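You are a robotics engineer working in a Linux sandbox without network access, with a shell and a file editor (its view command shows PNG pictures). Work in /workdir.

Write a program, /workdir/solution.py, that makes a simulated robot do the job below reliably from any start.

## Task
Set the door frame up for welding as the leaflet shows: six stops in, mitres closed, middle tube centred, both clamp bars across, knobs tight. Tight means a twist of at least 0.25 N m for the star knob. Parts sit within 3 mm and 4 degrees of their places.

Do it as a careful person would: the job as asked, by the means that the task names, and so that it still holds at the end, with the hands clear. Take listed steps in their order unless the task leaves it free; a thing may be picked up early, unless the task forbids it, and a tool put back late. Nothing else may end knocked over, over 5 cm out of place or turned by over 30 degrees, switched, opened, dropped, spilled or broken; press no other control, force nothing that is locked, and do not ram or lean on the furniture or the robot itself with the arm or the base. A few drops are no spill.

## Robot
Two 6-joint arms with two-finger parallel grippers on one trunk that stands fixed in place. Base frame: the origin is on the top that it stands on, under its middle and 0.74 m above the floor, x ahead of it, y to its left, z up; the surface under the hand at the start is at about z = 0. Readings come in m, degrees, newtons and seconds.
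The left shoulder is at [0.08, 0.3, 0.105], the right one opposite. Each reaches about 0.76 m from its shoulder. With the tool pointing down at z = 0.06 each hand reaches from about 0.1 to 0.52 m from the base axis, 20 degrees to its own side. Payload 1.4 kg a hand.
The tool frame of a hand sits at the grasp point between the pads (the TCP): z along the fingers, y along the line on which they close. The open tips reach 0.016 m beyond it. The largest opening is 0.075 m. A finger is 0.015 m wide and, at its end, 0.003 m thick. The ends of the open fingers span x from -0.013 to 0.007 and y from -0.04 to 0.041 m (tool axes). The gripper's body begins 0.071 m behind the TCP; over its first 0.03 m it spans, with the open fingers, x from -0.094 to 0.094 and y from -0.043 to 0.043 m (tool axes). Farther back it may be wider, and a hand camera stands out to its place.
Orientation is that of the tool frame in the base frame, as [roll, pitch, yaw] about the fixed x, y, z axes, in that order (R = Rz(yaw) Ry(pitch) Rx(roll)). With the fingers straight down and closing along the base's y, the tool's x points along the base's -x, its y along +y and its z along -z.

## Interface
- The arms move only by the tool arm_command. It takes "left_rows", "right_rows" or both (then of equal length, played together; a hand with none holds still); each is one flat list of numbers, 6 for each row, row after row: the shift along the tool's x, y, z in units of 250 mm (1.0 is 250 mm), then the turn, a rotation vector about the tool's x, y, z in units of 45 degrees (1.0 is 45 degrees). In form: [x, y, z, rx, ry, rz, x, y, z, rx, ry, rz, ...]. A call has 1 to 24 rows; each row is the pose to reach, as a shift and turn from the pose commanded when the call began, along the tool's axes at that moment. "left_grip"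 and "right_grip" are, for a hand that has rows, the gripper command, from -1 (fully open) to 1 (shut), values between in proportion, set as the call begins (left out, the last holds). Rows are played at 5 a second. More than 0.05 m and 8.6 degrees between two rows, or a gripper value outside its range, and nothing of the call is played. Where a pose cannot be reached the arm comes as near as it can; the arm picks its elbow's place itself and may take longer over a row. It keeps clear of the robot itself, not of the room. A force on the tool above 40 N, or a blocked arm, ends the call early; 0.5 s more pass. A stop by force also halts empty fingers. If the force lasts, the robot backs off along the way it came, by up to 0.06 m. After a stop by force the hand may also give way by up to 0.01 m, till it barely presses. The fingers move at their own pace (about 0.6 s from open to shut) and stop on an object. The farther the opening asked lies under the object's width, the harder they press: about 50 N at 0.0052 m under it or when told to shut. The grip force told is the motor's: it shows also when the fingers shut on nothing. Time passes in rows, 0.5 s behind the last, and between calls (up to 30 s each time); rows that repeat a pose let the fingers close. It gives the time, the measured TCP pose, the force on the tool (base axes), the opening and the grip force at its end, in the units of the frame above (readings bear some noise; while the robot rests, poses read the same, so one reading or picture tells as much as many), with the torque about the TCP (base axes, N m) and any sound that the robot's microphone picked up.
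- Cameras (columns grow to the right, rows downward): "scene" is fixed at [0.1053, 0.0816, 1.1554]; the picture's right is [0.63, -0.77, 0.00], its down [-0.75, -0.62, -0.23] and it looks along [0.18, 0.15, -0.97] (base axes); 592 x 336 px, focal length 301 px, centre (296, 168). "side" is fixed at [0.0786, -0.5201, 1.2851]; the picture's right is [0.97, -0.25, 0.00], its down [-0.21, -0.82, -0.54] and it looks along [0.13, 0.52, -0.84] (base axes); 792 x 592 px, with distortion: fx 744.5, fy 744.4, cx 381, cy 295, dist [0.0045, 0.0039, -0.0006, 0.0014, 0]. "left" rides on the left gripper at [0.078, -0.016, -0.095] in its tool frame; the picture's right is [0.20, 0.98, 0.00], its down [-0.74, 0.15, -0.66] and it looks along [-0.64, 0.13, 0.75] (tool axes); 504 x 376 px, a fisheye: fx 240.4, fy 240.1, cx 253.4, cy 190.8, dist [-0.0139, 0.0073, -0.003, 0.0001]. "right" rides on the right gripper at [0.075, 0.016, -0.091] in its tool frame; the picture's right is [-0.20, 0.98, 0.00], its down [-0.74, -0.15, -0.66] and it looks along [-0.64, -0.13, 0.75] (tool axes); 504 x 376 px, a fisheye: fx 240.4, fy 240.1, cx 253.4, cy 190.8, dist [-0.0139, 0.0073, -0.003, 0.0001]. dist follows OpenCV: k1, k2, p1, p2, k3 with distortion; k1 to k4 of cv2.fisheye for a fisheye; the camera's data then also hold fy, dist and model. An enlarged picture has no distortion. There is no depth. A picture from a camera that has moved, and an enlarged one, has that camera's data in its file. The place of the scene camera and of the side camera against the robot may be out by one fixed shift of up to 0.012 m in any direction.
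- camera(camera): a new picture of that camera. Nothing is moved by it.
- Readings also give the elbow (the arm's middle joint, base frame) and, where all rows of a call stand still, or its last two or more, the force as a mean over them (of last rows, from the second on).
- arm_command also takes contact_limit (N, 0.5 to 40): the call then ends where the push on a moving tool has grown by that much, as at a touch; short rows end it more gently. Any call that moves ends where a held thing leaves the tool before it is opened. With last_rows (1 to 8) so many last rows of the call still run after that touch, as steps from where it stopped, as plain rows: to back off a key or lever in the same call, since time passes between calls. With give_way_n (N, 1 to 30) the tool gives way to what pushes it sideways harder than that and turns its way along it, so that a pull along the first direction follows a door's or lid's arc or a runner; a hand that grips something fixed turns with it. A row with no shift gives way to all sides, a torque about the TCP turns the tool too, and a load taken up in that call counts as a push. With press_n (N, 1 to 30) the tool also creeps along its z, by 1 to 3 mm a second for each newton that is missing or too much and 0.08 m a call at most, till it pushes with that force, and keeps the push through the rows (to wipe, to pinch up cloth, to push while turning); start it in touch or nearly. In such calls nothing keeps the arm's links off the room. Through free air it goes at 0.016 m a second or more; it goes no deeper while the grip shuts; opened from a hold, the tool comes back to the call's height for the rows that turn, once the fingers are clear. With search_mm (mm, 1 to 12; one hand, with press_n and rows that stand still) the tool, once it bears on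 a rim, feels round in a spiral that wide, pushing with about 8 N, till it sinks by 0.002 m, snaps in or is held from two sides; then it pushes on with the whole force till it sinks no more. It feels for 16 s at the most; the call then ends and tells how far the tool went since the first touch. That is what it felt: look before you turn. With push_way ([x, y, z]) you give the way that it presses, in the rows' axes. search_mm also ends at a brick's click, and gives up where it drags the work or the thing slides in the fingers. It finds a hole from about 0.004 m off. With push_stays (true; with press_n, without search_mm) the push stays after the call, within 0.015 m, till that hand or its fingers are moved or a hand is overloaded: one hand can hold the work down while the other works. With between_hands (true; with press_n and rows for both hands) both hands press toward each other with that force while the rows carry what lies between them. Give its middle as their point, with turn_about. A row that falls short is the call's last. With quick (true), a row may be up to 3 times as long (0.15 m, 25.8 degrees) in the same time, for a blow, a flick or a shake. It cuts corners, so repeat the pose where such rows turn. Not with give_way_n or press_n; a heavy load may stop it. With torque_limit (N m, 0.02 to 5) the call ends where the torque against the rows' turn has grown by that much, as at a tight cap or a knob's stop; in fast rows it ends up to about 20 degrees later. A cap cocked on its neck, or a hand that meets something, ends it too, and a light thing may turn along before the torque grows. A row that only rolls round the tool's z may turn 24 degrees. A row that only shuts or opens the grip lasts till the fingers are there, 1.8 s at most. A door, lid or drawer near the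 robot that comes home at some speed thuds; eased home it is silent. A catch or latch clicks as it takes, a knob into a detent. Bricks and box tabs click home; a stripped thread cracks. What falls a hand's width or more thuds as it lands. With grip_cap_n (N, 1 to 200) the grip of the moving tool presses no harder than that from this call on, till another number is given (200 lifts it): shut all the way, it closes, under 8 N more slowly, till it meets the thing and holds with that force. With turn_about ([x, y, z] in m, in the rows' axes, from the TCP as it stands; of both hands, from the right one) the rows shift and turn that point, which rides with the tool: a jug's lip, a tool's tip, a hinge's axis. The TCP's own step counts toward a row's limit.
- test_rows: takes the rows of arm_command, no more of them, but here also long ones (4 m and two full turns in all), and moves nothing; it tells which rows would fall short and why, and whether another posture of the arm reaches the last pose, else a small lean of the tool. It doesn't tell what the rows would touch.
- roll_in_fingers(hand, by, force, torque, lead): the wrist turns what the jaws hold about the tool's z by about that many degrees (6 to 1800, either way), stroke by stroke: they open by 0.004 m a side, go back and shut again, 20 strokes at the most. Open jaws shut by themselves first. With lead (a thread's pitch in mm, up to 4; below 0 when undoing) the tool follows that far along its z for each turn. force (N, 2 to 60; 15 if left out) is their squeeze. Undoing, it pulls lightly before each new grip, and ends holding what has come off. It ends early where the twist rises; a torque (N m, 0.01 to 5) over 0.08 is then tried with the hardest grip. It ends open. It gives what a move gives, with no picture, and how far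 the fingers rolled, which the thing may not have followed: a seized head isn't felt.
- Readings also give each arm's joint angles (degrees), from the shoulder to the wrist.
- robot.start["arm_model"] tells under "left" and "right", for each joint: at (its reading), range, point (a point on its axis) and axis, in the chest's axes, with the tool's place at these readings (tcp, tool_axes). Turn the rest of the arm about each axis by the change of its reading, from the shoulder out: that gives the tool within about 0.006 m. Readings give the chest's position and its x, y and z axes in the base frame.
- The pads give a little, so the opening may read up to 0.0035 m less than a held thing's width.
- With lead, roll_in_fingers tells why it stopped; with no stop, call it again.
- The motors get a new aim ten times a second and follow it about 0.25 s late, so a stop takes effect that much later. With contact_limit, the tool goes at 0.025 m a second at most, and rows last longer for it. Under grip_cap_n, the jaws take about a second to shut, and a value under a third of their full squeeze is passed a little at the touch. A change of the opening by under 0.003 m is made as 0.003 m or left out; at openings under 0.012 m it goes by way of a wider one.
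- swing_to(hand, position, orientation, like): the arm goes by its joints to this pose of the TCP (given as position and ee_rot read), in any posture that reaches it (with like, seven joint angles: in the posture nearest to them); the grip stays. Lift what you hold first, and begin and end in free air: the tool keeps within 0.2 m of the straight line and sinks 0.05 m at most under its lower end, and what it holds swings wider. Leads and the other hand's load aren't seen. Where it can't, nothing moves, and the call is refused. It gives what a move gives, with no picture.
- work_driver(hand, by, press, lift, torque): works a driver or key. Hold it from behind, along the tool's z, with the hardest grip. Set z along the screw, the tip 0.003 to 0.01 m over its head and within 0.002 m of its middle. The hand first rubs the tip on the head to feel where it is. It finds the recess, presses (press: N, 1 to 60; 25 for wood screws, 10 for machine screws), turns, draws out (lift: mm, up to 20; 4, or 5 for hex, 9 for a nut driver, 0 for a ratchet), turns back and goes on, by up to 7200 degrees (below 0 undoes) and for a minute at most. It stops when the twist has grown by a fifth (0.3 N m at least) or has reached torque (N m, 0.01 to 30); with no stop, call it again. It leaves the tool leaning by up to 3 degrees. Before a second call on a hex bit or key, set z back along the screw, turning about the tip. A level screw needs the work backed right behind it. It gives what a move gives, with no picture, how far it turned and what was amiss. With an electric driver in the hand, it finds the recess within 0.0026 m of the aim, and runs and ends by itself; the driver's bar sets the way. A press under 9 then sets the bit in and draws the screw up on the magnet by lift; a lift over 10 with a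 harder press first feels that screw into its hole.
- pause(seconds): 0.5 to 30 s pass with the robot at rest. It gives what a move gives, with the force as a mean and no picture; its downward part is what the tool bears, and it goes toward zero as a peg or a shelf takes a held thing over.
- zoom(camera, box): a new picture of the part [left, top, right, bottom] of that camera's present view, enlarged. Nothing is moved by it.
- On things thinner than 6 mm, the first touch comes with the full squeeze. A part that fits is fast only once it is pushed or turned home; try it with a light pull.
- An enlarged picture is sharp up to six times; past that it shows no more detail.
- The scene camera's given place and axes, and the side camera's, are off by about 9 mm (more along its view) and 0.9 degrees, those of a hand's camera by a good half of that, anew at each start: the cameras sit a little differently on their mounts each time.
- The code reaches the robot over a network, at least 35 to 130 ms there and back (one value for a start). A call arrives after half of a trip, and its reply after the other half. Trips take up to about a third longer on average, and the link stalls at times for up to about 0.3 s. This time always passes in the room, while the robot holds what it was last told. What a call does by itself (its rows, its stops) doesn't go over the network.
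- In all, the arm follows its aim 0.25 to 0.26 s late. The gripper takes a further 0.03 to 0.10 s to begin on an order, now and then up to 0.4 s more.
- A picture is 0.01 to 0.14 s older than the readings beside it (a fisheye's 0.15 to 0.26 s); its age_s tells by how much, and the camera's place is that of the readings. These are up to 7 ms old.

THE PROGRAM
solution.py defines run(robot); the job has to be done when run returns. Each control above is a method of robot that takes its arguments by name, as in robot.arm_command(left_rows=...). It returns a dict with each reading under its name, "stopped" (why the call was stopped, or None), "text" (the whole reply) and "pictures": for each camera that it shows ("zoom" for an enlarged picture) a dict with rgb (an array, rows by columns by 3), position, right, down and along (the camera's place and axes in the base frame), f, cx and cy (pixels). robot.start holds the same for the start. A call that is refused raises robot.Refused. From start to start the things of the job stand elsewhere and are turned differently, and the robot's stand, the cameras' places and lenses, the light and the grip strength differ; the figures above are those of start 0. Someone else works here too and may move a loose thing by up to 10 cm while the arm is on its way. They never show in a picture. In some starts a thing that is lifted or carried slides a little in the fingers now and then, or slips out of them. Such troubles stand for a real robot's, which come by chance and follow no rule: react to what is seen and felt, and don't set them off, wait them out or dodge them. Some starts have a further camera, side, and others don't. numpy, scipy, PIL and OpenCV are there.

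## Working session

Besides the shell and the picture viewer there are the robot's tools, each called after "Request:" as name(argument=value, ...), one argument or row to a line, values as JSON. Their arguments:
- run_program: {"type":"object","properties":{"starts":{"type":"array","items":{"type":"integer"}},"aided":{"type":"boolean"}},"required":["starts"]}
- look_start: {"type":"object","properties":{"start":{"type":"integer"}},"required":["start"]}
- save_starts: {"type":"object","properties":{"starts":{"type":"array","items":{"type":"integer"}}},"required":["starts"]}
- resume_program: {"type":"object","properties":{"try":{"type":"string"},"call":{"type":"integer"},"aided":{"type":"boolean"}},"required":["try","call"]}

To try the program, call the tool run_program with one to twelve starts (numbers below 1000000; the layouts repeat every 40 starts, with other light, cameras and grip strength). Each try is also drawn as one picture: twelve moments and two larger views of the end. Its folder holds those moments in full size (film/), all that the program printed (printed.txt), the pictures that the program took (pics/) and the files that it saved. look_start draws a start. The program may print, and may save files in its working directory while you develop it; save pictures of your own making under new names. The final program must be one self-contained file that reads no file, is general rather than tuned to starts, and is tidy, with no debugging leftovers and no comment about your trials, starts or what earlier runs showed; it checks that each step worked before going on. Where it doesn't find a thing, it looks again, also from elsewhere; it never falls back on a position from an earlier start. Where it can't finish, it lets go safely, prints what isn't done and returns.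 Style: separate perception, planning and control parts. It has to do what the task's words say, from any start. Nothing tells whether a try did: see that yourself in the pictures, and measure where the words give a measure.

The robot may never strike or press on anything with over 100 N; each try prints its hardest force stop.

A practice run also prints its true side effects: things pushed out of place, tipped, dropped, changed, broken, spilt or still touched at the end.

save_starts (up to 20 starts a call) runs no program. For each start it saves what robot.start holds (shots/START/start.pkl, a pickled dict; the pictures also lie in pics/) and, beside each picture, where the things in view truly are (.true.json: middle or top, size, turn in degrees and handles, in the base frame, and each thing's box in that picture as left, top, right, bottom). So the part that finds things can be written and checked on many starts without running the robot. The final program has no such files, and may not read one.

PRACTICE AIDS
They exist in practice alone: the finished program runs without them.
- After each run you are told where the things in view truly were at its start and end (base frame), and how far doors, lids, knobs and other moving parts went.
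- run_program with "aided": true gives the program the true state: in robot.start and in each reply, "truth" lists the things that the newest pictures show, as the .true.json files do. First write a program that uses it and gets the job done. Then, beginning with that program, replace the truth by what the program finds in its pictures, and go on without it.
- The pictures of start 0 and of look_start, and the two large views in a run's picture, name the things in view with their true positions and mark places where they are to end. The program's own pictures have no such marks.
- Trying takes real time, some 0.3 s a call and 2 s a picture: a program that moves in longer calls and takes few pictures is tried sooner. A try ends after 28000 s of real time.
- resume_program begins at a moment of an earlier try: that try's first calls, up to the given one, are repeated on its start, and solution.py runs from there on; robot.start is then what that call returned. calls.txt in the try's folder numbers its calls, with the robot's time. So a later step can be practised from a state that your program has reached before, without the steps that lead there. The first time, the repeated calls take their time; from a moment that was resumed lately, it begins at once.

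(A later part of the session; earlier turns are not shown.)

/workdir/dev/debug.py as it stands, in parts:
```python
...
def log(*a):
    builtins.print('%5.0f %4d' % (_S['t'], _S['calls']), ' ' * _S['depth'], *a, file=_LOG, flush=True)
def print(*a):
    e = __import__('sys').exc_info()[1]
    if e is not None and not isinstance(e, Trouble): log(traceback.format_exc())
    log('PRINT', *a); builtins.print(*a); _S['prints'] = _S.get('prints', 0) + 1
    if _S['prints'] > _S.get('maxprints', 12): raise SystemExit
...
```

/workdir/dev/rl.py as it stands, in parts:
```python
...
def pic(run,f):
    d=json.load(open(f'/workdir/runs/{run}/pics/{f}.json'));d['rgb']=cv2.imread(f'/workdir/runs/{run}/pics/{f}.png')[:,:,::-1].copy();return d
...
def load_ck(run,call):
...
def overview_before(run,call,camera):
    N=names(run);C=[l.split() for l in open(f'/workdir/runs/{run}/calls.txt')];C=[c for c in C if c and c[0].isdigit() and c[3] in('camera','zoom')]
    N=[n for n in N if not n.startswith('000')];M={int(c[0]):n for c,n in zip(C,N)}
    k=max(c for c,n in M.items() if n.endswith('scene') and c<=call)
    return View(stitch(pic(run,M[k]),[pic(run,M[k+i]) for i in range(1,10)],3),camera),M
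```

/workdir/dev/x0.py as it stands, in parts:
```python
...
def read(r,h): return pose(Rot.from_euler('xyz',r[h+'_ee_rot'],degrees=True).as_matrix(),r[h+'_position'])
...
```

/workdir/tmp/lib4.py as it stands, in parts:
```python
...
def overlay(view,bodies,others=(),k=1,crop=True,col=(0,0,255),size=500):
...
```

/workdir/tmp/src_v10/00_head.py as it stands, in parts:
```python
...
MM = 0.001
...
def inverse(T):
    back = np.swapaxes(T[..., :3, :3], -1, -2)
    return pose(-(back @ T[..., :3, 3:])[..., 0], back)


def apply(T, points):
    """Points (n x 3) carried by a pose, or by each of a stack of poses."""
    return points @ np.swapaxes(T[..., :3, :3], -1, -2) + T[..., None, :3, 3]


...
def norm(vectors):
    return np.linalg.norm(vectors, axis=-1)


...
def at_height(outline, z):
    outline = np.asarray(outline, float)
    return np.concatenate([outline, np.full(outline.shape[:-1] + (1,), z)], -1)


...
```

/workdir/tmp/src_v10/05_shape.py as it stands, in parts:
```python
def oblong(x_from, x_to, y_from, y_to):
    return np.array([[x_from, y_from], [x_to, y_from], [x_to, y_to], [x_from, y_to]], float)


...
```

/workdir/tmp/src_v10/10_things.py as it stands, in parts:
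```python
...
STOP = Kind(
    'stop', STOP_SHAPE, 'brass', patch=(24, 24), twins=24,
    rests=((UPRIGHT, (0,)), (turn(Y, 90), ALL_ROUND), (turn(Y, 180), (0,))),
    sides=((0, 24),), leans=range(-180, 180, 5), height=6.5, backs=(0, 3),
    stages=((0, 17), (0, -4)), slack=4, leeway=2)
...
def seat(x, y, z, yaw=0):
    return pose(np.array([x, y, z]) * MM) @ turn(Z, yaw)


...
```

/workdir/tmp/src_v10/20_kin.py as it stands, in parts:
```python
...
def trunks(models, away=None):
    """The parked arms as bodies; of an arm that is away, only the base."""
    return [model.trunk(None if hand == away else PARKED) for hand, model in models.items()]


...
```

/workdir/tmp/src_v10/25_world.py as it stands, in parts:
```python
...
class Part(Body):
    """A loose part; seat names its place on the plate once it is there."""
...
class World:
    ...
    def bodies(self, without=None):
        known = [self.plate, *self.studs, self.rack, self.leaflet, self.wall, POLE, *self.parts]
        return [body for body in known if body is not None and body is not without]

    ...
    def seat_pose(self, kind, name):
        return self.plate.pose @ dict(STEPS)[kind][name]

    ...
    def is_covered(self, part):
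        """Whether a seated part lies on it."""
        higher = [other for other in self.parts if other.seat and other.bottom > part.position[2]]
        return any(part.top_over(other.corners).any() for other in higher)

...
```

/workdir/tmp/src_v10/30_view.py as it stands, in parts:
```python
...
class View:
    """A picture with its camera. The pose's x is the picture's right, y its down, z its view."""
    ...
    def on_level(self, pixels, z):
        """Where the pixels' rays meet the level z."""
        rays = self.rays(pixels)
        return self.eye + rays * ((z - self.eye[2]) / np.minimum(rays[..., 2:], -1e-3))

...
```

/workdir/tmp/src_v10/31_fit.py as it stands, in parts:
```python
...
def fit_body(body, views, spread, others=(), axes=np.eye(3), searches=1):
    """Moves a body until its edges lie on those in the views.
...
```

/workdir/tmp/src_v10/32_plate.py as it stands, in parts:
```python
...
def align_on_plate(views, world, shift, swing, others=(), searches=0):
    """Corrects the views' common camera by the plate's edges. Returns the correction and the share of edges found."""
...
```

View /workdir/tmp/t.png

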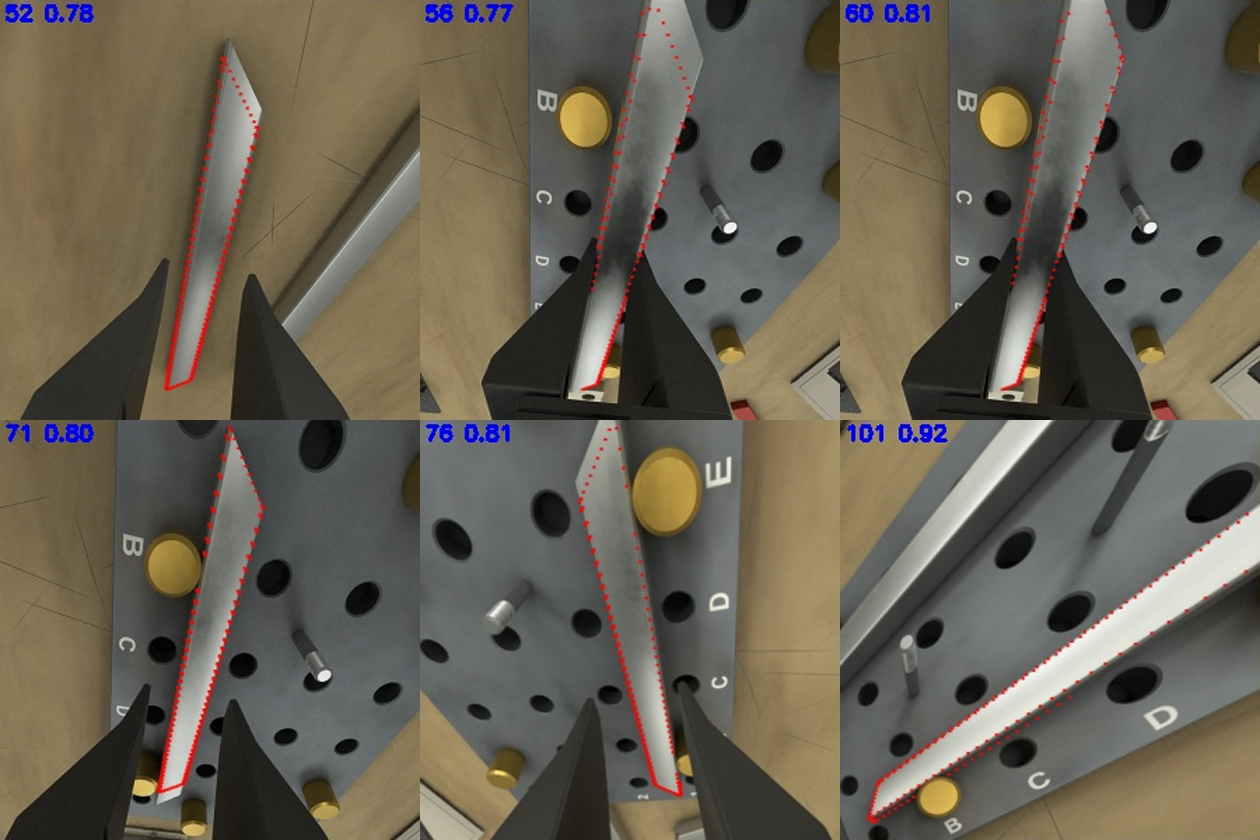

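```bash
cd /workdir && cat src/30_view.py src/05_shape.py | grep -v '^$'; sed -n 34,85p src/25_world.py; cat tmp/th.py
```

```text
# ======================================================================================
# Perception
# ======================================================================================
class View:
    """A picture with its camera. The pose's x is the picture's right, y its down, z its view."""
    def __init__(self, picture, camera=None):
        self.picture, self.rgb = picture, picture['rgb']
        axes = np.stack([picture['right'], picture['down'], picture['along']], 1)
        self.given = pose(picture['position'], Rotation.from_matrix(axes).as_matrix())
        self.camera = self.given if camera is None else camera
        self.focal = np.array([picture['f'], picture.get('fy', picture['f'])])
        self.centre = np.array([picture['cx'], picture['cy']]) - 0.5
        self.size = np.array(self.rgb.shape[1::-1])
        self.fisheye = picture['dist'] if picture.get('model') == 'fisheye' else None
    @property
    def eye(self):
        return self.camera[:3, 3]
    def tones(self):
        """Brightness and two colour differences, against the picture's usual brightness."""
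        rgb = cv2.GaussianBlur(self.rgb.astype(np.float32), (0, 0), 0.8) / (np.median(self.rgb) + 10)
        return (rgb @ np.array([[1, 3, 2], [1, -3, 2], [1, 0, -4]]) / 3).astype(np.float32)
    def _bend(self, angle):
        return np.polyval(np.r_[self.fisheye[::-1], 1], angle ** 2)
    def pixels(self, points):
        local = (points - self.eye) @ self.camera[:3, :3]
        if self.fisheye is None:
            flat = local[..., :2] / np.maximum(local[..., 2:], 1e-3)
        else:
            angle = np.arctan2(norm(local[..., :2]), local[..., 2])
            flat = unit(local[..., :2]) * (angle * self._bend(angle))[..., None]
        return self.centre + self.focal * flat
    def rays(self, pixels):
        """The directions in which pixels look."""
        flat = (np.asarray(pixels, float) - self.centre) / self.focal
        if self.fisheye is None:
            return unit(at_height(flat, 1)) @ self.camera[:3, :3].T
        angle = norm(flat)
        for _ in range(3):
            angle = norm(flat) / self._bend(angle)
        local = np.concatenate([unit(flat) * np.sin(angle)[..., None], np.cos(angle)[..., None]], -1)
        return local @ self.camera[:3, :3].T
    def on_level(self, pixels, z):
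        """Where the pixels' rays meet the level z."""
        rays = self.rays(pixels)
        return self.eye + rays * ((z - self.eye[2]) / np.minimum(rays[..., 2:], -1e-3))
    def shows(self, pixels, border=2):
        return ((pixels >= border) & (pixels <= self.size - 1 - border)).all(-1)
    def pixel_size(self, points):
        return norm(points - self.eye) / self.focal[0]
def sample(image, pixels):
    """Image values at pixels (rows x columns x 2)."""
    pixels = pixels.astype(np.float32)
    return cv2.remap(image, pixels[..., 0], pixels[..., 1], cv2.INTER_LINEAR, borderMode=cv2.BORDER_REPLICATE)
def robust_solve(misses, spread, scale, rounds):
    """Gauss-Newton fit of unknowns with given spreads that plays down misses over scale.
    The function misses sets the unknowns as it goes. Returns its last result.
    """
    spread = np.asarray(spread, float)
    x, left = np.zeros(len(spread)), misses(0 * spread)
    for index in range(rounds):
        if index < 4:
            J = np.stack([misses(x + step) - left for step in np.diag(spread * 1e-3)], 1) * 1e3
        weight = 1 / (1 + (left / (scale * (20 if index == 0 else 1))) ** 2)
        stiffness = J.T @ (J * weight[:, None]) + np.eye(len(x))
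        x = x - spread * np.linalg.solve(stiffness, J.T @ (weight * left) + x / spread)
        left = misses(x)
    return left
def stitch(whole, tiles, scale):
    """One large picture from enlarged tiles of a camera's picture, evened out in brightness."""
    size = np.array(whole['rgb'].shape[1::-1]) * scale
    big = dict(whole, f=whole['f'] * scale, cx=whole['cx'] * scale, cy=whole['cy'] * scale)
    coarse = cv2.resize(whole['rgb'], tuple(size))
    big['rgb'] = coarse.copy()
    for tile in tiles:
        ratio = big['f'] / tile['f']
        move = np.array([[ratio, 0, big['cx'] - 0.5 - ratio * (tile['cx'] - 0.5)],
                         [0, ratio, big['cy'] - 0.5 - ratio * (tile['cy'] - 0.5)]])
        placed = cv2.warpAffine(tile['rgb'], move, tuple(size), borderMode=cv2.BORDER_REPLICATE)
        mask = np.ones(tile['rgb'].shape[:2], np.uint8)
        covered = cv2.warpAffine(mask, move, tuple(size), flags=cv2.INTER_NEAREST) > 0
        gain = coarse[covered].mean(0) / placed[covered].mean(0)
        big['rgb'][covered] = np.minimum(placed[covered] * gain, 255)
    return big
def oblong(x_from, x_to, y_from, y_to):
    return np.array([[x_from, y_from], [x_to, y_from], [x_to, y_to], [x_from, y_to]], float)
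class Solid:
    """The convex hull of some points."""
    def __init__(self, points):
        hull = ConvexHull(points.reshape(-1, 3))
        self.corners, self.triangles = hull.points[hull.vertices], hull.points[hull.simplices]
        self.low, self.high = hull.min_bound, hull.max_bound
        box = np.c_[np.r_[-np.eye(3), np.eye(3)], np.r_[self.low, -self.high]]
        self.planes = np.unique(np.r_[hull.equations, box].round(6), axis=0)
    def distance(self, points):
        """How far points lie outside, at least; negative inside."""
        return (points @ self.planes[:, :3].T + self.planes[:, 3]).max(-1)
    def crossing(self, points, ways):
        """How far along rays from points enter and leave it; a ray that leaves first misses it."""
        outside = points @ self.planes[:, :3].T + self.planes[:, 3]
        slope = ways @ self.planes[:, :3].T + 1e-9
        return np.where(slope < 0, -outside / slope, 0).max(1), np.where(slope > 0, -outside / slope, 1e3).min(1)
    def hides(self, eye, points):
        """Whether the sight lines to the points cut through more than the skin."""
        enter, leave = self.crossing(points, unit(eye - points))
        return np.minimum(leave, norm(eye - points)) - enter > 2.5 * MM
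def loft(*levels):
    """Outlines (anticlockwise; clockwise for a hole), each with its height, in millimetres."""
    return np.array([at_height(outline, z) for outline, z in levels]) * MM
def edge_marks(rings):
    """Marks along the edges of a loft: for each its place, its direction and the two faces' normals."""
    following = np.roll(rings, -1, 1)
    sides = unit(np.cross(following[:-1] - rings[1:], following[1:] - rings[:-1]))
    caps = unit(np.cross(rings, following).sum(1))[[0, -1]]
    caps *= np.sign(caps @ (rings[-1] - rings[0]).mean(0))[:, None] * [[-1], [1]]
    faces = np.concatenate([[0 * sides[0] + caps[0]], sides, [0 * sides[0] + caps[1]]])
    level_edges = np.stack([rings, following, faces[:-1], faces[1:]], 2)
    upright_edges = np.stack([rings[:-1], rings[1:], np.roll(sides, 1, 1), sides], 2)
    marks = []
    for start, end, one, other in np.concatenate([level_edges, upright_edges]).reshape(-1, 4, 3):
        count = max(int(1.6 * (norm(end - start) / (2 * MM)) ** 0.7), 1)
        marks += [[start + (end - start) * (i + 0.5) / count, unit(end - start), one, other] for i in range(count)]
    return np.array(marks)
class Shape:
    """A rigid thing made of lofts, with holes that only show as edges."""
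    def __init__(self, *lofts, holes=()):
        self.solids, self.lofts = [Solid(rings) for rings in lofts], [*lofts, *holes]
        self.corners = np.concatenate([solid.corners for solid in self.solids])
        self.reach = norm(self.corners).max()
    def marks(self):
        return np.concatenate([edge_marks(rings) for rings in self.lofts])
    def skin(self):
        """Points all over the surface, about 6 mm apart."""
        points = [self.corners]
        for triangle in np.concatenate([solid.triangles for solid in self.solids]):
            count = int(norm(triangle - np.roll(triangle, 1, 0)).max() / (4 * MM)) + 1
            shares = lattice(range(count + 1), range(count + 1)) / count
            shares = shares[shares.sum(1) <= 1]
            points.append(triangle[0] + shares @ (triangle[1:] - triangle[0]))
        points = np.concatenate(points)
        return np.r_[self.corners, points[np.unique((points / (6 * MM)).round(), axis=0, return_index=True)[1]]]
    def edges_seen_from(self, eye):
        """The marks on outlines and on sharp creases that face an eye."""
        facing = (self.marks[:, 2:] * unit(eye - self.marks[:, :1])).sum(-1)
        outline = facing.prod(1) < 0
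        crease = (facing > 0.15).all(1) & (angle_between(self.marks[:, 2], self.marks[:, 3]) > 35)
        return self.marks[outline | crease, :2]
class Body:
    """A shape at a pose."""
    def __init__(self, shape, at):
        self.shape, self.pose = shape, at
    @property
    def position(self):
        return self.pose[:3, 3]
    @property
    def corners(self):
        return apply(self.pose, self.shape.corners)
    @property
    def bottom(self):
        return self.corners[:, 2].min()
    def may_hide(self, eye, other):
        line = other.position - eye
        closest = eye + line * np.clip((self.position - eye) @ line / (line @ line), 0, 1)
        return norm(closest - self.position) < self.shape.reach + other.shape.reach
    def hides(self, eye, points):
        local = apply(inverse(self.pose), np.r_[[eye], points])
        return np.any([solid.hides(local[0], local[1:]) for solid in self.shape.solids], 0)
    def top_over(self, points):
        """The height of its top at the places of some points; 0 beside it."""
        local = apply(inverse(self.pose), points * [1, 1, 0])
        crossings = [solid.crossing(local, self.pose[2, :3]) for solid in self.shape.solids]
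        return np.max([np.where(leave > enter, leave, 0) for enter, leave in crossings], 0)
    def distance(self, points, limit):
        """How far points lie outside, up to a limit."""
        local = apply(inverse(self.pose), points)
        out = np.full(len(points), limit)
        for solid in self.shape.solids:
            near = ((local > solid.low - limit) & (local < solid.high + limit)).all(1)
            out[near] = np.minimum(out[near], solid.distance(local[near]))
        return out

def misfit(kind, at, seat):
    """How far the worse end of a part lies from its place in a seat, in the best of its twin poses."""
    ends = np.outer([-1, 1], X) * (kind.patch[0] - kind.patch[1]) / 2 + 5 * MM * Z
    return norm(apply(at @ kind.twins, ends) - apply(seat, ends)).max(1).min()


class World:
    """What has been found on the table so far."""

    def __init__(self, plate):
        self.plate = Body(PLATE, plate)
        self.rack, self.leaflet, self.wall = None, None, None
        self.table = plate[:2, 3] + oblong(-0.25, 0.25, -0.45, 0.45)    # an outline
        self.parts = []
        self.settings = collections.Counter()   # how often each kind was set down in each of its seats
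        self.tight = set()                      # the seats whose knobs are tight
        self.in_the_way = set()                 # seated parts that may have kept another from going in
        self.failures = []                      # hands, each with a tool pose that came to nothing
        self.empty_places = []                  # where parts were seen that a hand did not find or could not take
        self.sought = set()                     # the kinds of which the hands' cameras found no more

    @property
    def studs(self):
        return [Body(STUD, self.plate.pose @ pose(at)) for at in STUDS]

    def bodies(self, without=None):
        known = [self.plate, *self.studs, self.rack, self.leaflet, self.wall, POLE, *self.parts]
        return [body for body in known if body is not None and body is not without]

    def of_kind(self, kind):
        return [part for part in self.parts if part.kind is kind]

    def loose(self, kind=None):
        return [part for part in self.parts if not part.seat and kind in (None, part.kind)]

    def open_seats(self, kind):
        taken = [part.seat for part in self.of_kind(kind)]
        return {name: at for name, at in dict(STEPS)[kind].items() if name not in taken}

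    @property
    def due(self):
        """The kind whose turn it is; None once all seats are taken."""
        return next(filter(self.open_seats, KINDS), None)

    def seat_pose(self, kind, name):
        return self.plate.pose @ dict(STEPS)[kind][name]

    def dismiss(self, part, doubts=1):
        """Forgets a part. A place that has been doubted twice is left to the hands' cameras."""
        self.parts.remove(part)
        self.empty_places += [part.position] * doubts
# replay hand sightings offline: th.py RUN:CALL ... (call of the zoom)
exec(open('/workdir/dev/rl.py').read())
import re
np.set_printoptions(linewidth=200,suppress=True,precision=1)
ims=[]
def over(view,body,others,txt):
    im=view.rgb[:,:,::-1].copy();k=400/max(im.shape);im=cv2.resize(im,None,fx=k,fy=k,interpolation=cv2.INTER_AREA);out=np.zeros((400,400,3),np.uint8);out[:im.shape[0],:im.shape[1]]=im[:400,:400]
    for p in view.pixels(visible_marks(body,view,others)[0])*k: cv2.circle(out,tuple(p.round().astype(int).tolist()),1,(0,0,255),-1)
    return label(out,txt)
for a in sys.argv[1:]:
    run,call=a.split(':');call=int(call)
    ck=max(c for c in (int(f.split('ck_')[1][:-4]) for f in glob.glob(f'/workdir/runs/{run}/ck_*.pkl')) if c<call)
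    w,ms,st=load_ck(run,ck);v,M=overview_before(run,ck,st['scene'])
    line=[l for l in open(f'/workdir/runs/{run}/log.txt') if ' move ' in l and int(l.split()[1])<call][-1]
    hand=line.split()[3];at=np.array(re.search(r'at \[([^\]]*)\]',line)[1].split(),float)*MM
    part=min(w.parts,key=lambda p:norm(p.position-at));m=ms[hand];m.fix=np.eye(4)
    A=st['arms'][hand][0];mount=inverse(tool_pose(hand,A['first_posture']))@View(dict(st['pics'][hand],rgb=np.zeros((2,2,3)))).given
    P=pic(run,M[call]);q=joint_angles(hand,View(P).given@inverse(mount));tool=m.tool(q);view=View(P,tool@m.mount)
    others=[Body(finger_shape(40),tool),*w.bodies(part)];t0=time.process_time()
    f0,s0=fit_any_way(part,[view],[4*MM,4*MM,3*MM,0,0,3],others,searches=3)
    f,s=fit_anew(part,view,others);ch=as_step(inverse(part.pose)@f)
    print(a,part.kind.name,'perched',part.perched,'first %.2f anew %.2f'%(s0,s),'core moved',(Part(part.kind,f).core-part.core)*1e3,'turn %.0f'%np.degrees(norm(ch[3:])),'cpu %.1f'%(time.process_time()-t0))
    ims.append(over(view,Body(part.shape,f),others,'%s %.2f>%.2f'%(a[4:],s0,s)))
ims+=[ims[0]*0]*(-len(ims)%4)
cv2.imwrite('/workdir/tmp/t.png',np.vstack([np.hstack(ims[i:i+4]) for i in range(0,len(ims),4)]))
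```

```bash
cd /workdir && cat > tmp/sl.py <<'E'
exec(open('/workdir/dev/rl.py').read())
np.set_printoptions(linewidth=200,suppress=True,precision=2)
def frame_views(run,call,w,st):
    v,M=overview_before(run,call,st['scene'])
    k=max(c for c,n in M.items() if n.endswith('scene') and c<=call)
    views=[View(pic(run,M[c]),st['scene']) for c in range(k+10,call+1) if c in M]
    frame = apply(w.plate.pose, at_height(oblong(-0.088, 0.088, -0.138, 0.138), 0.015))
    eye=View(dict(st['pics']['scene'],rgb=np.zeros(st['pics']['scene']['rgb'],np.uint8)),st['scene'])
    pixels, size = eye.pixels(frame), eye.size / 6
    counts = np.minimum(np.ceil(np.ptp(pixels, axis=0) / size), 6).astype(int); n=counts.prod()
    first = np.clip((pixels.min(0) + pixels.max(0) - counts * size) / 2, 0, eye.size - counts * size)
    c0=eye.on_level((first+size/2)[None],0.03)
    i=min(range(len(views)-n+1),key=lambda i:norm(views[i].pixels(c0)[0]-views[i].size/2))
    return v,views[i:i+n]
if __name__=='__main__':
  ims=[]
  for a in sys.argv[1:]:
    run,call=a.split(':');call=int(call)
    w,ms,st=load_ck(run,call);v,views=frame_views(run,call,w,st);others=trunks(ms)
    align_on_plate(views, w, 1 * MM, 0.05, others)
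    for p in w.parts:
        if p.seat and p.kind.long:
            around=[*others,*w.bodies(p)];seat=w.seat_pose(p.kind,p.seat)
            near=fit_body(p,views,[2*MM,2*MM,0,0,0,1.5],around,seat[:3,:3])
            far=fit_body(p,views,[15*MM,1*MM,0,0,0,.5],around,seat[:3,:3],searches=3)
            print(call,p.kind.name,p.seat,'near %.2f'%near[1],(inverse(seat)@near[0])[:2,3]*1e3,'far %.2f'%far[1],(inverse(seat)@far[0])[:2,3]*1e3)
    ims.append(overlay(v,[p for p in w.parts if p.seat and p.kind.long],size=480))
  cv2.imwrite('tmp/t.png',np.hstack(ims[:3]))
E
python3 tmp/sl.py 051_start122:656 051_start122:762 051_start122:919 051_start122:1686
```

```text
656 long tube row 4 near 0.62 [-0.3   0.34] far 0.62 [-0.33  0.35]
656 long tube row 1 near 0.52 [ 1.46 -3.87] far 0.78 [-20.45  -5.01]
762 long tube row 4 near 0.60 [-0.43  0.34] far 0.59 [-0.34  0.35]
762 long tube row 1 near 0.55 [0.04 0.3 ] far 0.76 [-23.22   0.36]
919 long tube row 4 near 0.54 [-0.14  0.32] far 0.56 [-0.05  0.33]
919 short tube column A near 0.69 [-0.59 -0.6 ] far 0.71 [-0.57 -0.6 ]
919 long tube row 1 near 0.67 [-0.56  0.3 ] far 0.73 [-21.82   0.37]
1686 long tube row 4 near 0.58 [-0.11  0.35] far 0.58 [-0.15  0.35]
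1686 short tube column A near 0.67 [-0.52 -0.52] far 0.68 [-0.53 -0.51]
1686 long tube row 1 near 0.68 [-1.11  0.18] far 0.75 [-22.39   0.27]
```

View /workdir/tmp/t.png

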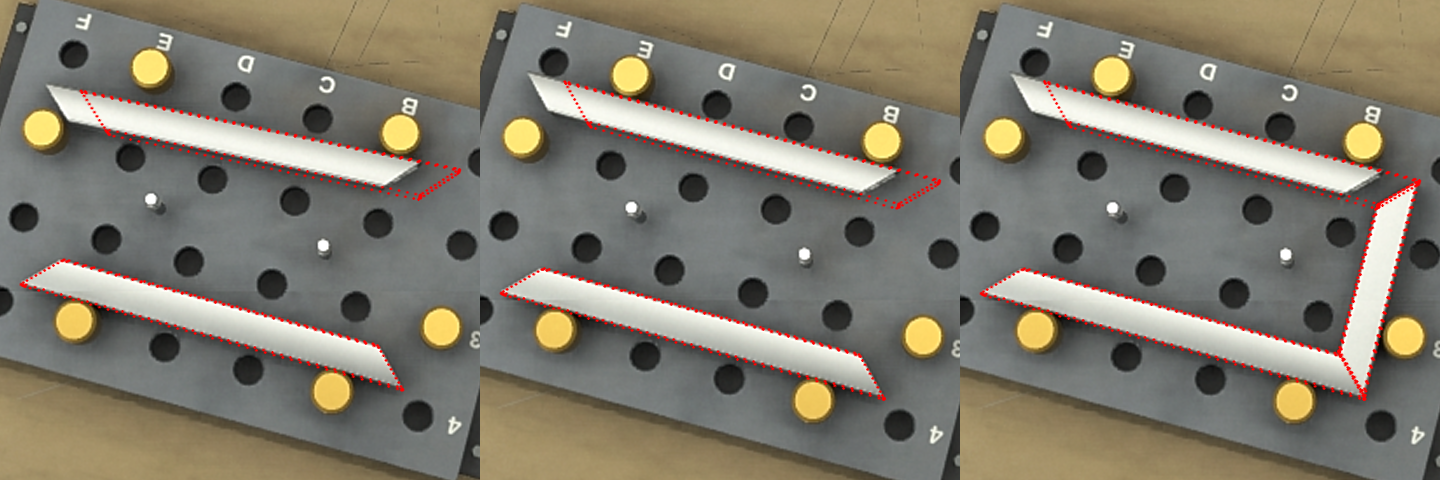

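```bash
cd /workdir && cat > tmp/sl2.py <<'E'
exec(open('/workdir/tmp/sl.py').read().split("if __name__")[0])
import multiprocessing as mp
def one(run):
    out=[];last=None
    for call in sorted(int(f.split('_')[-1][:-4]) for f in glob.glob(f'/workdir/runs/{run}/ck_*')):
        w,ms,st=load_ck(run,call)
        if st['extra']: continue
        key=tuple(sorted((p.kind.name,p.seat) for p in w.parts if p.seat and p.kind is not STOP))
        if not key or key==last: continue
        last=key
        try: v,views=frame_views(run,call,w,st)
        except Exception as e: continue
        others=trunks(ms); align_on_plate(views, w, 1 * MM, 0.05, others)
        for p in w.parts:
            if p.seat and p.kind.long:
                around=[*others,*w.bodies(p)];seat=w.seat_pose(p.kind,p.seat)
                near=fit_body(p,views,[2*MM,2*MM,0,0,0,1.5],around,seat[:3,:3])
                same=fit_body(Part(p.kind,near[0]),views,[15*MM,MM,0,0,0,.5],around,seat[:3,:3],searches=0)
                far=fit_body(Part(p.kind,near[0]),views,[15*MM,MM,0,0,0,.5],around,seat[:3,:3],searches=3)
                out.append((run,call,p.kind.name,w.is_covered(p),near[1],same[1],far[1],(inverse(seat)@near[0])[0,3]*1e3,(inverse(near[0])@far[0])[0,3]*1e3))
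    return out
if __name__=='__main__':
    runs=[os.path.basename(r) for r in sorted(glob.glob('/workdir/runs/051_*')+glob.glob('/workdir/runs/047_*'))]
    with mp.Pool(2) as P: R=sum(P.map(one,runs),[])
    pickle.dump(R,open('tmp/sl2.pkl','wb')); print(len(R))
    for r in R:
        if abs(r[8])>1.5: print(*r[:4],np.round(r[4:],2))
E
OMP_NUM_THREADS=1 timeout 575 python3 tmp/sl2.py | head -60
python3 - <<'E'
import glob,re,collections
bad=[];n=0
for f in sorted(glob.glob('/workdir/runs/04[567]_*/log.txt')+glob.glob('/workdir/runs/051_*/log.txt')):
    k=0
    for l in open(f):
        if 'survey ->' in l:
            s=re.findall(r'(lon|sho|mid|cla)\(([^|]*)\|([\d.]+)\)',l.split('seated:')[1])
            if len(s)>k: n+=1
            if len(s)>k and max(float(x[2]) for x in s)>3: bad.append((f.split('/')[3],l.split()[1],max(s,key=lambda x:float(x[2]))))
            k=len(s)
print(n,len(bad));print(*bad,sep='\n')
E
```

```text
966
047_start116 1005 short tube False [ 0.72  0.73  0.74 -1.24  2.92]
047_start116 1052 short tube False [ 0.73  0.73  0.74 -1.28  2.94]
047_start116 1240 short tube False [ 0.74  0.74  0.75 -1.07  2.79]
047_start118 1315 short tube False [ 0.88  0.87  0.82 -0.77  1.53]
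051_start122 656 long tube False [  0.52   0.53   0.77   1.46 -21.96]
051_start122 830 long tube False [  0.67   0.69   0.75  -1.96 -21.29]
051_start130 1100 long tube False [ 0.73  0.75  0.76 -0.18  1.64]
333 9
('045_start90', '994', ('lon', '-52.7 5.6 -0.2', '5.6'))
('046_start109', '645', ('lon', '-53.3 4.0 0.0', '4.0'))
('047_start111', '602', ('lon', '-53.0 3.6 -0.1', '3.6'))
('047_start121', '756', ('lon', '53.2 8.6 -0.1', '8.7'))
('047_start138', '691', ('lon', '53.3 -3.4 -0.0', '3.4'))
('051_start122', '487', ('lon', '-53.1 7.9 0.1', '7.9'))
('051_start122', '656', ('lon', '-49.0 1.3 3.1', '9.0'))
('051_start125', '675', ('lon', '53.3 4.2 -0.1', '4.2'))
('051_start128', '607', ('lon', '53.3 5.7 0.1', '5.8'))
```

```bash
cd /workdir && ls src && wc -l src/*.py && cat src/34_survey.py
```

```text
00_head.py
05_shape.py
10_things.py
20_kin.py
25_world.py
30_view.py
31_fit.py
32_plate.py
34_survey.py
40_plan.py
50_control.py
60_job.py
   106 src/00_head.py
   126 src/05_shape.py
   161 src/10_things.py
   140 src/20_kin.py
   144 src/25_world.py
   103 src/30_view.py
   125 src/31_fit.py
   100 src/32_plate.py
   251 src/34_survey.py
   414 src/40_plan.py
   290 src/50_control.py
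   412 src/60_job.py
  2372 total
# ---- finding things on the table

def ramp(values, start, end):
    return np.clip((values - start) / (end - start), 0, 1).astype(np.float32)


class TableMap:
    """A view laid flat on a level just over the table, with its colours told apart against the wood's."""
    CELL, LEVEL = 2 * MM, 0.02
    LOW, HIGH = np.array([-0.1, -1.05]), np.array([0.95, 1.05])

    def __init__(self, view, table, slant=65):
        self.view = view
        xs, ys = (np.arange(low, high, self.CELL) for low, high in zip(self.LOW, self.HIGH))
        self.points = at_height(lattice(xs, ys), self.LEVEL).reshape(len(xs), len(ys), 3)
        pixels = view.pixels(self.points)
        self.seen = view.shows(pixels) & (angle_between(view.eye - self.points, Z) < slant)
        tone = np.log(sample(cv2.GaussianBlur(view.rgb.astype(np.float32), (0, 0), 0.8), pixels) + 8)
        tone = tone @ np.array([[1, 0, 1 / 3], [-1, 1, 1 / 3], [0, -1, 1 / 3]], np.float32)
        self.on_table = self.inside(self.flattened(at_height(table, 0))) & self.seen
        usual = np.median(tone[self.on_table], 0) if self.on_table.any() else 0
        self.red, self.yellow, self.light = np.moveaxis(tone - usual, -1, 0)
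        self.wood = self.seen & (abs(self.red) < 0.07) & (abs(self.yellow) < 0.1)

    def flattened(self, points):
        """Where on the map's level some points show."""
        eye = self.view.eye
        return eye + (points - eye) * (self.LEVEL - eye[2]) / np.minimum(points[:, 2:] - eye[2], -0.02)

    def inside(self, outline):
        cells = np.clip((outline[:, :2] - self.LOW) / self.CELL, -1e4, 1e4)[:, ::-1].round().astype(np.int32)
        return cv2.fillConvexPoly(np.zeros(self.seen.shape, np.uint8), cv2.convexHull(cells), 1) > 0

    def covered_by(self, bodies):
        """The cells that show the bodies."""
        covered = np.zeros_like(self.seen)
        for body in bodies:
            for solid in body.shape.solids:
                covered |= self.inside(self.flattened(apply(body.pose, solid.corners)))
        return covered

    def against(self, values, body):
        """Which cells show a body, and how far the cell values lie over what is usual on it."""
        cells = self.covered_by([body] if body else []) & self.seen
        return cells, values - (np.median(values[cells]) if cells.any() else 0)

    def colour(self, name, world):
        """How much each cell has of a colour. Steel and dark things on the plate show only by their brightness."""
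        if name == 'brass':
            return ramp(self.yellow, 0.08, 0.22)
        if name == 'red':
            return ramp(self.red, 0.15, 0.3)
        on_plate, lighter = self.against(self.light, world.plate)
        on_rack, yellower = self.against(self.yellow, world.rack)
        grey = np.where(on_rack, ramp(yellower, -0.05, -0.11), ramp(self.yellow, -0.08, -0.17))
        grey *= ramp(self.red, 0.05, -0.03)
        if name == 'steel':
            return grey * np.where(on_plate, ramp(lighter, 0.05, 0.25), ramp(self.light, -0.45, -0.15))
        return grey * np.where(on_plate, ramp(lighter, -0.08, -0.25), ramp(self.light, 0.05, -0.15))

    def colour_of(self, part, world, others):
        """How much of its kind's colour shows at a part's place, where no higher part covers it."""
        higher = [other for other in world.parts if other.position[2] > part.position[2] + 5 * MM]
        cells = self.covered_by([part]) & ~self.covered_by([*others, *higher]) & self.seen
        return np.percentile(self.colour(part.kind.colour, world)[cells], 60) if cells.any() else 0

    def match(self, values, patches, yaws):
        """Correlates cell values with weighted oblongs at several yaws. Returns the best score and yaw of each cell."""
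        half = int(max(abs(outline).max() for outline, _ in patches) * 1.1 / self.CELL) + 12
        scores = np.full(values.shape, -1, np.float32)
        best = np.zeros_like(scores)
        for yaw in yaws:
            kernel = np.zeros((2 * half + 1, 2 * half + 1), np.float32)
            for outline, weight in patches:
                corners = (apply(turn(Z, yaw), at_height(outline, 0))[:, 1::-1] / self.CELL + half) * 16
                patch = cv2.fillConvexPoly(0 * kernel, corners.round().astype(np.int32), 1, shift=4)
                kernel += weight * patch / patch.sum()
            score = cv2.filter2D(values, -1, kernel, borderType=cv2.BORDER_CONSTANT)
            best, scores = np.where(score > scores, yaw, best), np.maximum(score, scores)
        return scores, best


def find_table(flat, plate):
    """The outline of the wood round the plate."""
    wood = cv2.morphologyEx(flat.wood.astype(np.uint8), cv2.MORPH_OPEN, np.ones((9, 9), np.uint8))
    _, labels = cv2.connectedComponents(wood)
    near = (norm(flat.points - plate.position) < 0.35) & (wood > 0)
    cells = np.isin(labels, np.flatnonzero(np.bincount(labels[near]) > 1000))
    points = flat.view.on_level(flat.view.pixels(flat.points[cells]), 0)
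    return cv2.convexHull(points[:, :2].astype(np.float32))[:, 0].astype(float)


def find_leaflet(flat, world):
    """The leaflet, by the lower edge of its board on the wood; None if it does not show."""
    paper = np.where(flat.covered_by(world.bodies()) | ~flat.seen, 0.3, ~flat.wood).astype(np.float32)
    patches = [(oblong(5, 45, -200, 200), 1), (oblong(-30, -15, -200, 200), -0.4),
               (oblong(-15, 10, 220, 240), -0.3), (oblong(-15, 10, -240, -220), -0.3)]
    scores, yaws = flat.match(paper, [(outline * MM, weight) for outline, weight in patches], np.arange(-40, 41, 2.5))
    cell = np.unravel_index((scores * flat.on_table * (flat.points[..., 0] > 0.3)).argmax(), scores.shape)
    leaflet = Body(LEAFLET, pose(at_height(flat.points[cell][:2], 0)) @ turn(Z, yaws[cell]))
    leaflet.pose, _ = fit_body(leaflet, [flat.view], [8 * MM, 8 * MM, 0, 0, 0, 1.5], world.bodies())
    return leaflet if scores[cell] > 0.55 else None


def fit_any_way(part, views, spread, others, axes=np.eye(3), searches=1):
    """Like fit_body, but a part that rolls and does not fit well is also tried on its other faces."""
    best = fit_body(part, views, spread, others, axes, searches)
    needed = best[1] + 0.08
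    for roll in range(90, 360 // len(part.kind.twins), 90) if part.kind.rolls and needed < 0.9 else ():
        at = part.pose @ turn(X, roll)
        at = at @ turn(Y, 180 * (at[2, 2] < -0.5))
        at = raised(at, part.bottom - Body(part.shape, at).bottom)
        fit = fit_body(Part(part.kind, at), views, spread, others, axes, searches)
        if fit[1] > needed:
            best, needed = fit, fit[1]
    return best


def fit_anew(part, view, others):
    """Looks farther round for a part on the table, and for a round one in each of the ways that it may lie."""
    kind, spread = part.kind, [8 * MM, 8 * MM, 6 * MM, 0, 0, 8]
    fits = [fit_any_way(part, [view], spread, others, searches=5)]
    for rest, turns in () if kind.long else kind.rests:
        for way in turn(Z, turns) @ rest:
            start = pose((part.core - Part(kind, way).core) * [1, 1, 0]) @ way
            place, share = fit_body(Part(kind, start), [view], spread, others, searches=2)
            fits.append((place, share - 0.08))
    return max(fits, key=lambda fit: fit[1])


def identify(kind, views, point, yaw, world, others):
    """Tries each way that a part may lie at a point seen in the views. Returns the best part and its share of edges."""
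    eye, best, found = views[0].eye, 0, (None, 0)
    for index, (rest, turns) in enumerate(kind.rests):
        for extra in turns:
            part = Part(kind, rest)
            for _ in range(3):
                height = part.position[2]
                spot = eye + (point - eye) * (height + 6 * MM - eye[2]) / (point[2] - eye[2])
                part.pose = world.laid_down(kind.shape, pose(spot) @ turn(Z, yaw + extra) @ rest)
                if abs(part.position[2] - height) < 3 * MM:
                    break
            swing = 10 if len(turns) > 2 else 2.5 * (kind is not STOP)
            part.pose, share = fit_body(part, views, [4 * MM, 4 * MM, 0.5 * MM, 0, 0, swing], others)
            score = (share - 0.25) * unhidden(part, views, others) - 0.05 * bool(index)
            if kind is KNOB and part.overturned:    # from above it has all the edges of an upright one, and more
                score += 0.13
            if score > best:
                best, found = score, (part, share)
    return found


def find_parts(flat, world, kind, count, others, enlarge, least=0.4):
    """Looks for a count of new parts of a kind. Returns all that show a least share of their edges, the surest first.

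    The function enlarge gives sharper views of some points.
    """
    alike = [body for body in world.bodies(world.plate) if body is not world.rack
             and (kind.colour != 'red' or body not in world.parts or body.kind is kind)]
    free = flat.on_table & ~flat.covered_by(alike) & ~grey_dilation(flat.covered_by(others), 9)
    values = flat.colour(kind.colour, world) * free
    x, y = kind.patch / 2 - MM
    gap, rim = (12 * MM if x > y else 5 * MM), 5 * MM
    patches = [(oblong(-x, x, -y, y), 1), (oblong(x + gap, x + gap + rim, -y, y), -0.35),
               (oblong(-x - gap - rim, -x - gap, -y, y), -0.35),
               (oblong(-x, x, y + rim, y + 2 * rim), -0.25), (oblong(-x, x, -y - 2 * rim, -y - rim), -0.25)]
    scores, yaws = flat.match(values, patches, np.arange(0, 180, 4) if x > y else (0, 45))
    near_plate = grey_dilation(flat.covered_by([world.plate]), 15)
    scores = (scores > 0.25) * (scores + 0.6 * ~near_plate)     # its holes and shadows mislead, so it comes last
    found, sure = [], 0
    for tried in range(count + 14):
        cell = np.unravel_index(scores.argmax(), scores.shape)
        if not scores[cell] or (sure >= count and tried >= count + 3):
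            break
        around = oblong(-x - 2 * y, x + 2 * y, -2 * y, 2 * y) if x > y else ring(2 * y)
        around = apply(pose(flat.points[cell]) @ turn(Z, yaws[cell]), at_height(around, 0))
        part, share = identify(kind, enlarge(around), flat.points[cell], yaws[cell], world, [*others, *world.bodies()])
        if share > least and clearance(part.position, world.parts) > 4 * MM:
            found.append((2 * share + scores[cell], part))
            sure += share > 0.55
        scores[flat.inside(around)] = 0
    return [part for _, part in sorted(found, key=lambda entry: -entry[0])]


def find_furniture(view):
    """The world without its loose parts; corrects the view's camera by the plate. None if the plate does not show."""
    plate = find_drilled(view, PLATE, HOLES, PLATE_TOP)
    if plate is None:
        return None
    world = World(plate.pose)
    align_on_plate([view], world, 0.01, 0.6, searches=1)
    world.rack = find_drilled(view, RACK, RACK_HOLES, RACK_TOP, [world.plate])
    world.table = find_table(TableMap(view, world.table), world.plate)
    world.leaflet = find_leaflet(TableMap(view, world.table), world)
    world.wall = Body(WALL, pose(world.table[:, 0].max() * X))
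    return world


def check_seats(views, flat, world, others):
    """Measures how the parts sit in their seats, forgets those that are gone or askew and notes those that have come.

    A part that has only fallen about into a seat counts as loose; a knob, which may have caught its thread, does not.
    """
    align_on_plate(views, world, 1 * MM, 0.05, others)
    spreads = {STOP: [MM, MM, 0, 0, 0, 0], KNOB: [MM, MM, 3 * MM, 0, 0, 15]}
    for kind, seats in STEPS:
        known = {part.seat: part for part in world.of_kind(kind)}
        spread = spreads.get(kind, [2 * MM, 2 * MM, 0, 0, 0, 1.5])
        for name in seats:
            if name not in known and len(world.of_kind(kind)) == len(seats):
                continue
            seat = world.seat_pose(kind, name)
            part = known.get(name) or Part(kind, seat)
            around = [*others, *world.bodies(part)]
            place, share = (fit_body if name in known else fit_any_way)(part, views, spread, around, seat[:3, :3])
            colour = flat.colour_of(Part(kind, place), world, others)
            if name not in known and share > 0.5 and colour > 0.5:
                was_set = world.settings[kind, name] and place[:3, 1] @ seat[:3, 1] > 0.5
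                part.seat = name if was_set or kind is KNOB else None
                world.parts.append(part)
            elif name in known and unhidden(part, views, around) > 0.3:
                part.askew = kind.long and share <= 0.4
                if share + colour < 0.75 or (part.askew and not world.is_covered(part)):
                    world.parts.remove(part)
            if share > 0.4:
                part.pose = place if kind is not STOP else seat


def update_parts(view, world, others, enlarge):
    """Forgets the parts that are no longer where they were, and looks for all that are missing."""
    for part in world.loose():
        around = [*others, *world.bodies(part)]
        if unhidden(part, [view], around) > 0.5:
            place, share = fit_body(part, [view], [1.5 * MM, 1.5 * MM, 0, 0, 0, 1.5], around)
            if share < 0.42:    # it may have rolled a little, or be known only from a hand's camera
                views = enlarge(part.corners)
                place, share = fit_any_way(part, views, [5 * MM, 5 * MM, 0, 0, 0, 4], around, searches=3)
                if share < 0.5:
                    world.parts.remove(part)
            part.pose = place
    flat = TableMap(view, world.table)
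    if world.settings or world.failures:
        frame = apply(world.plate.pose, at_height(oblong(-0.088, 0.088, -0.138, 0.138), 0.015))
        check_seats(enlarge(frame), flat, world, others)
    for kind, seats in STEPS:
        missing = len(seats) - len(world.of_kind(kind))
        if missing > 0:
            found = find_parts(flat, world, kind, missing, others, enlarge)
            world.parts += [part for part in found if not world.is_dismissed(part)][:missing]
```

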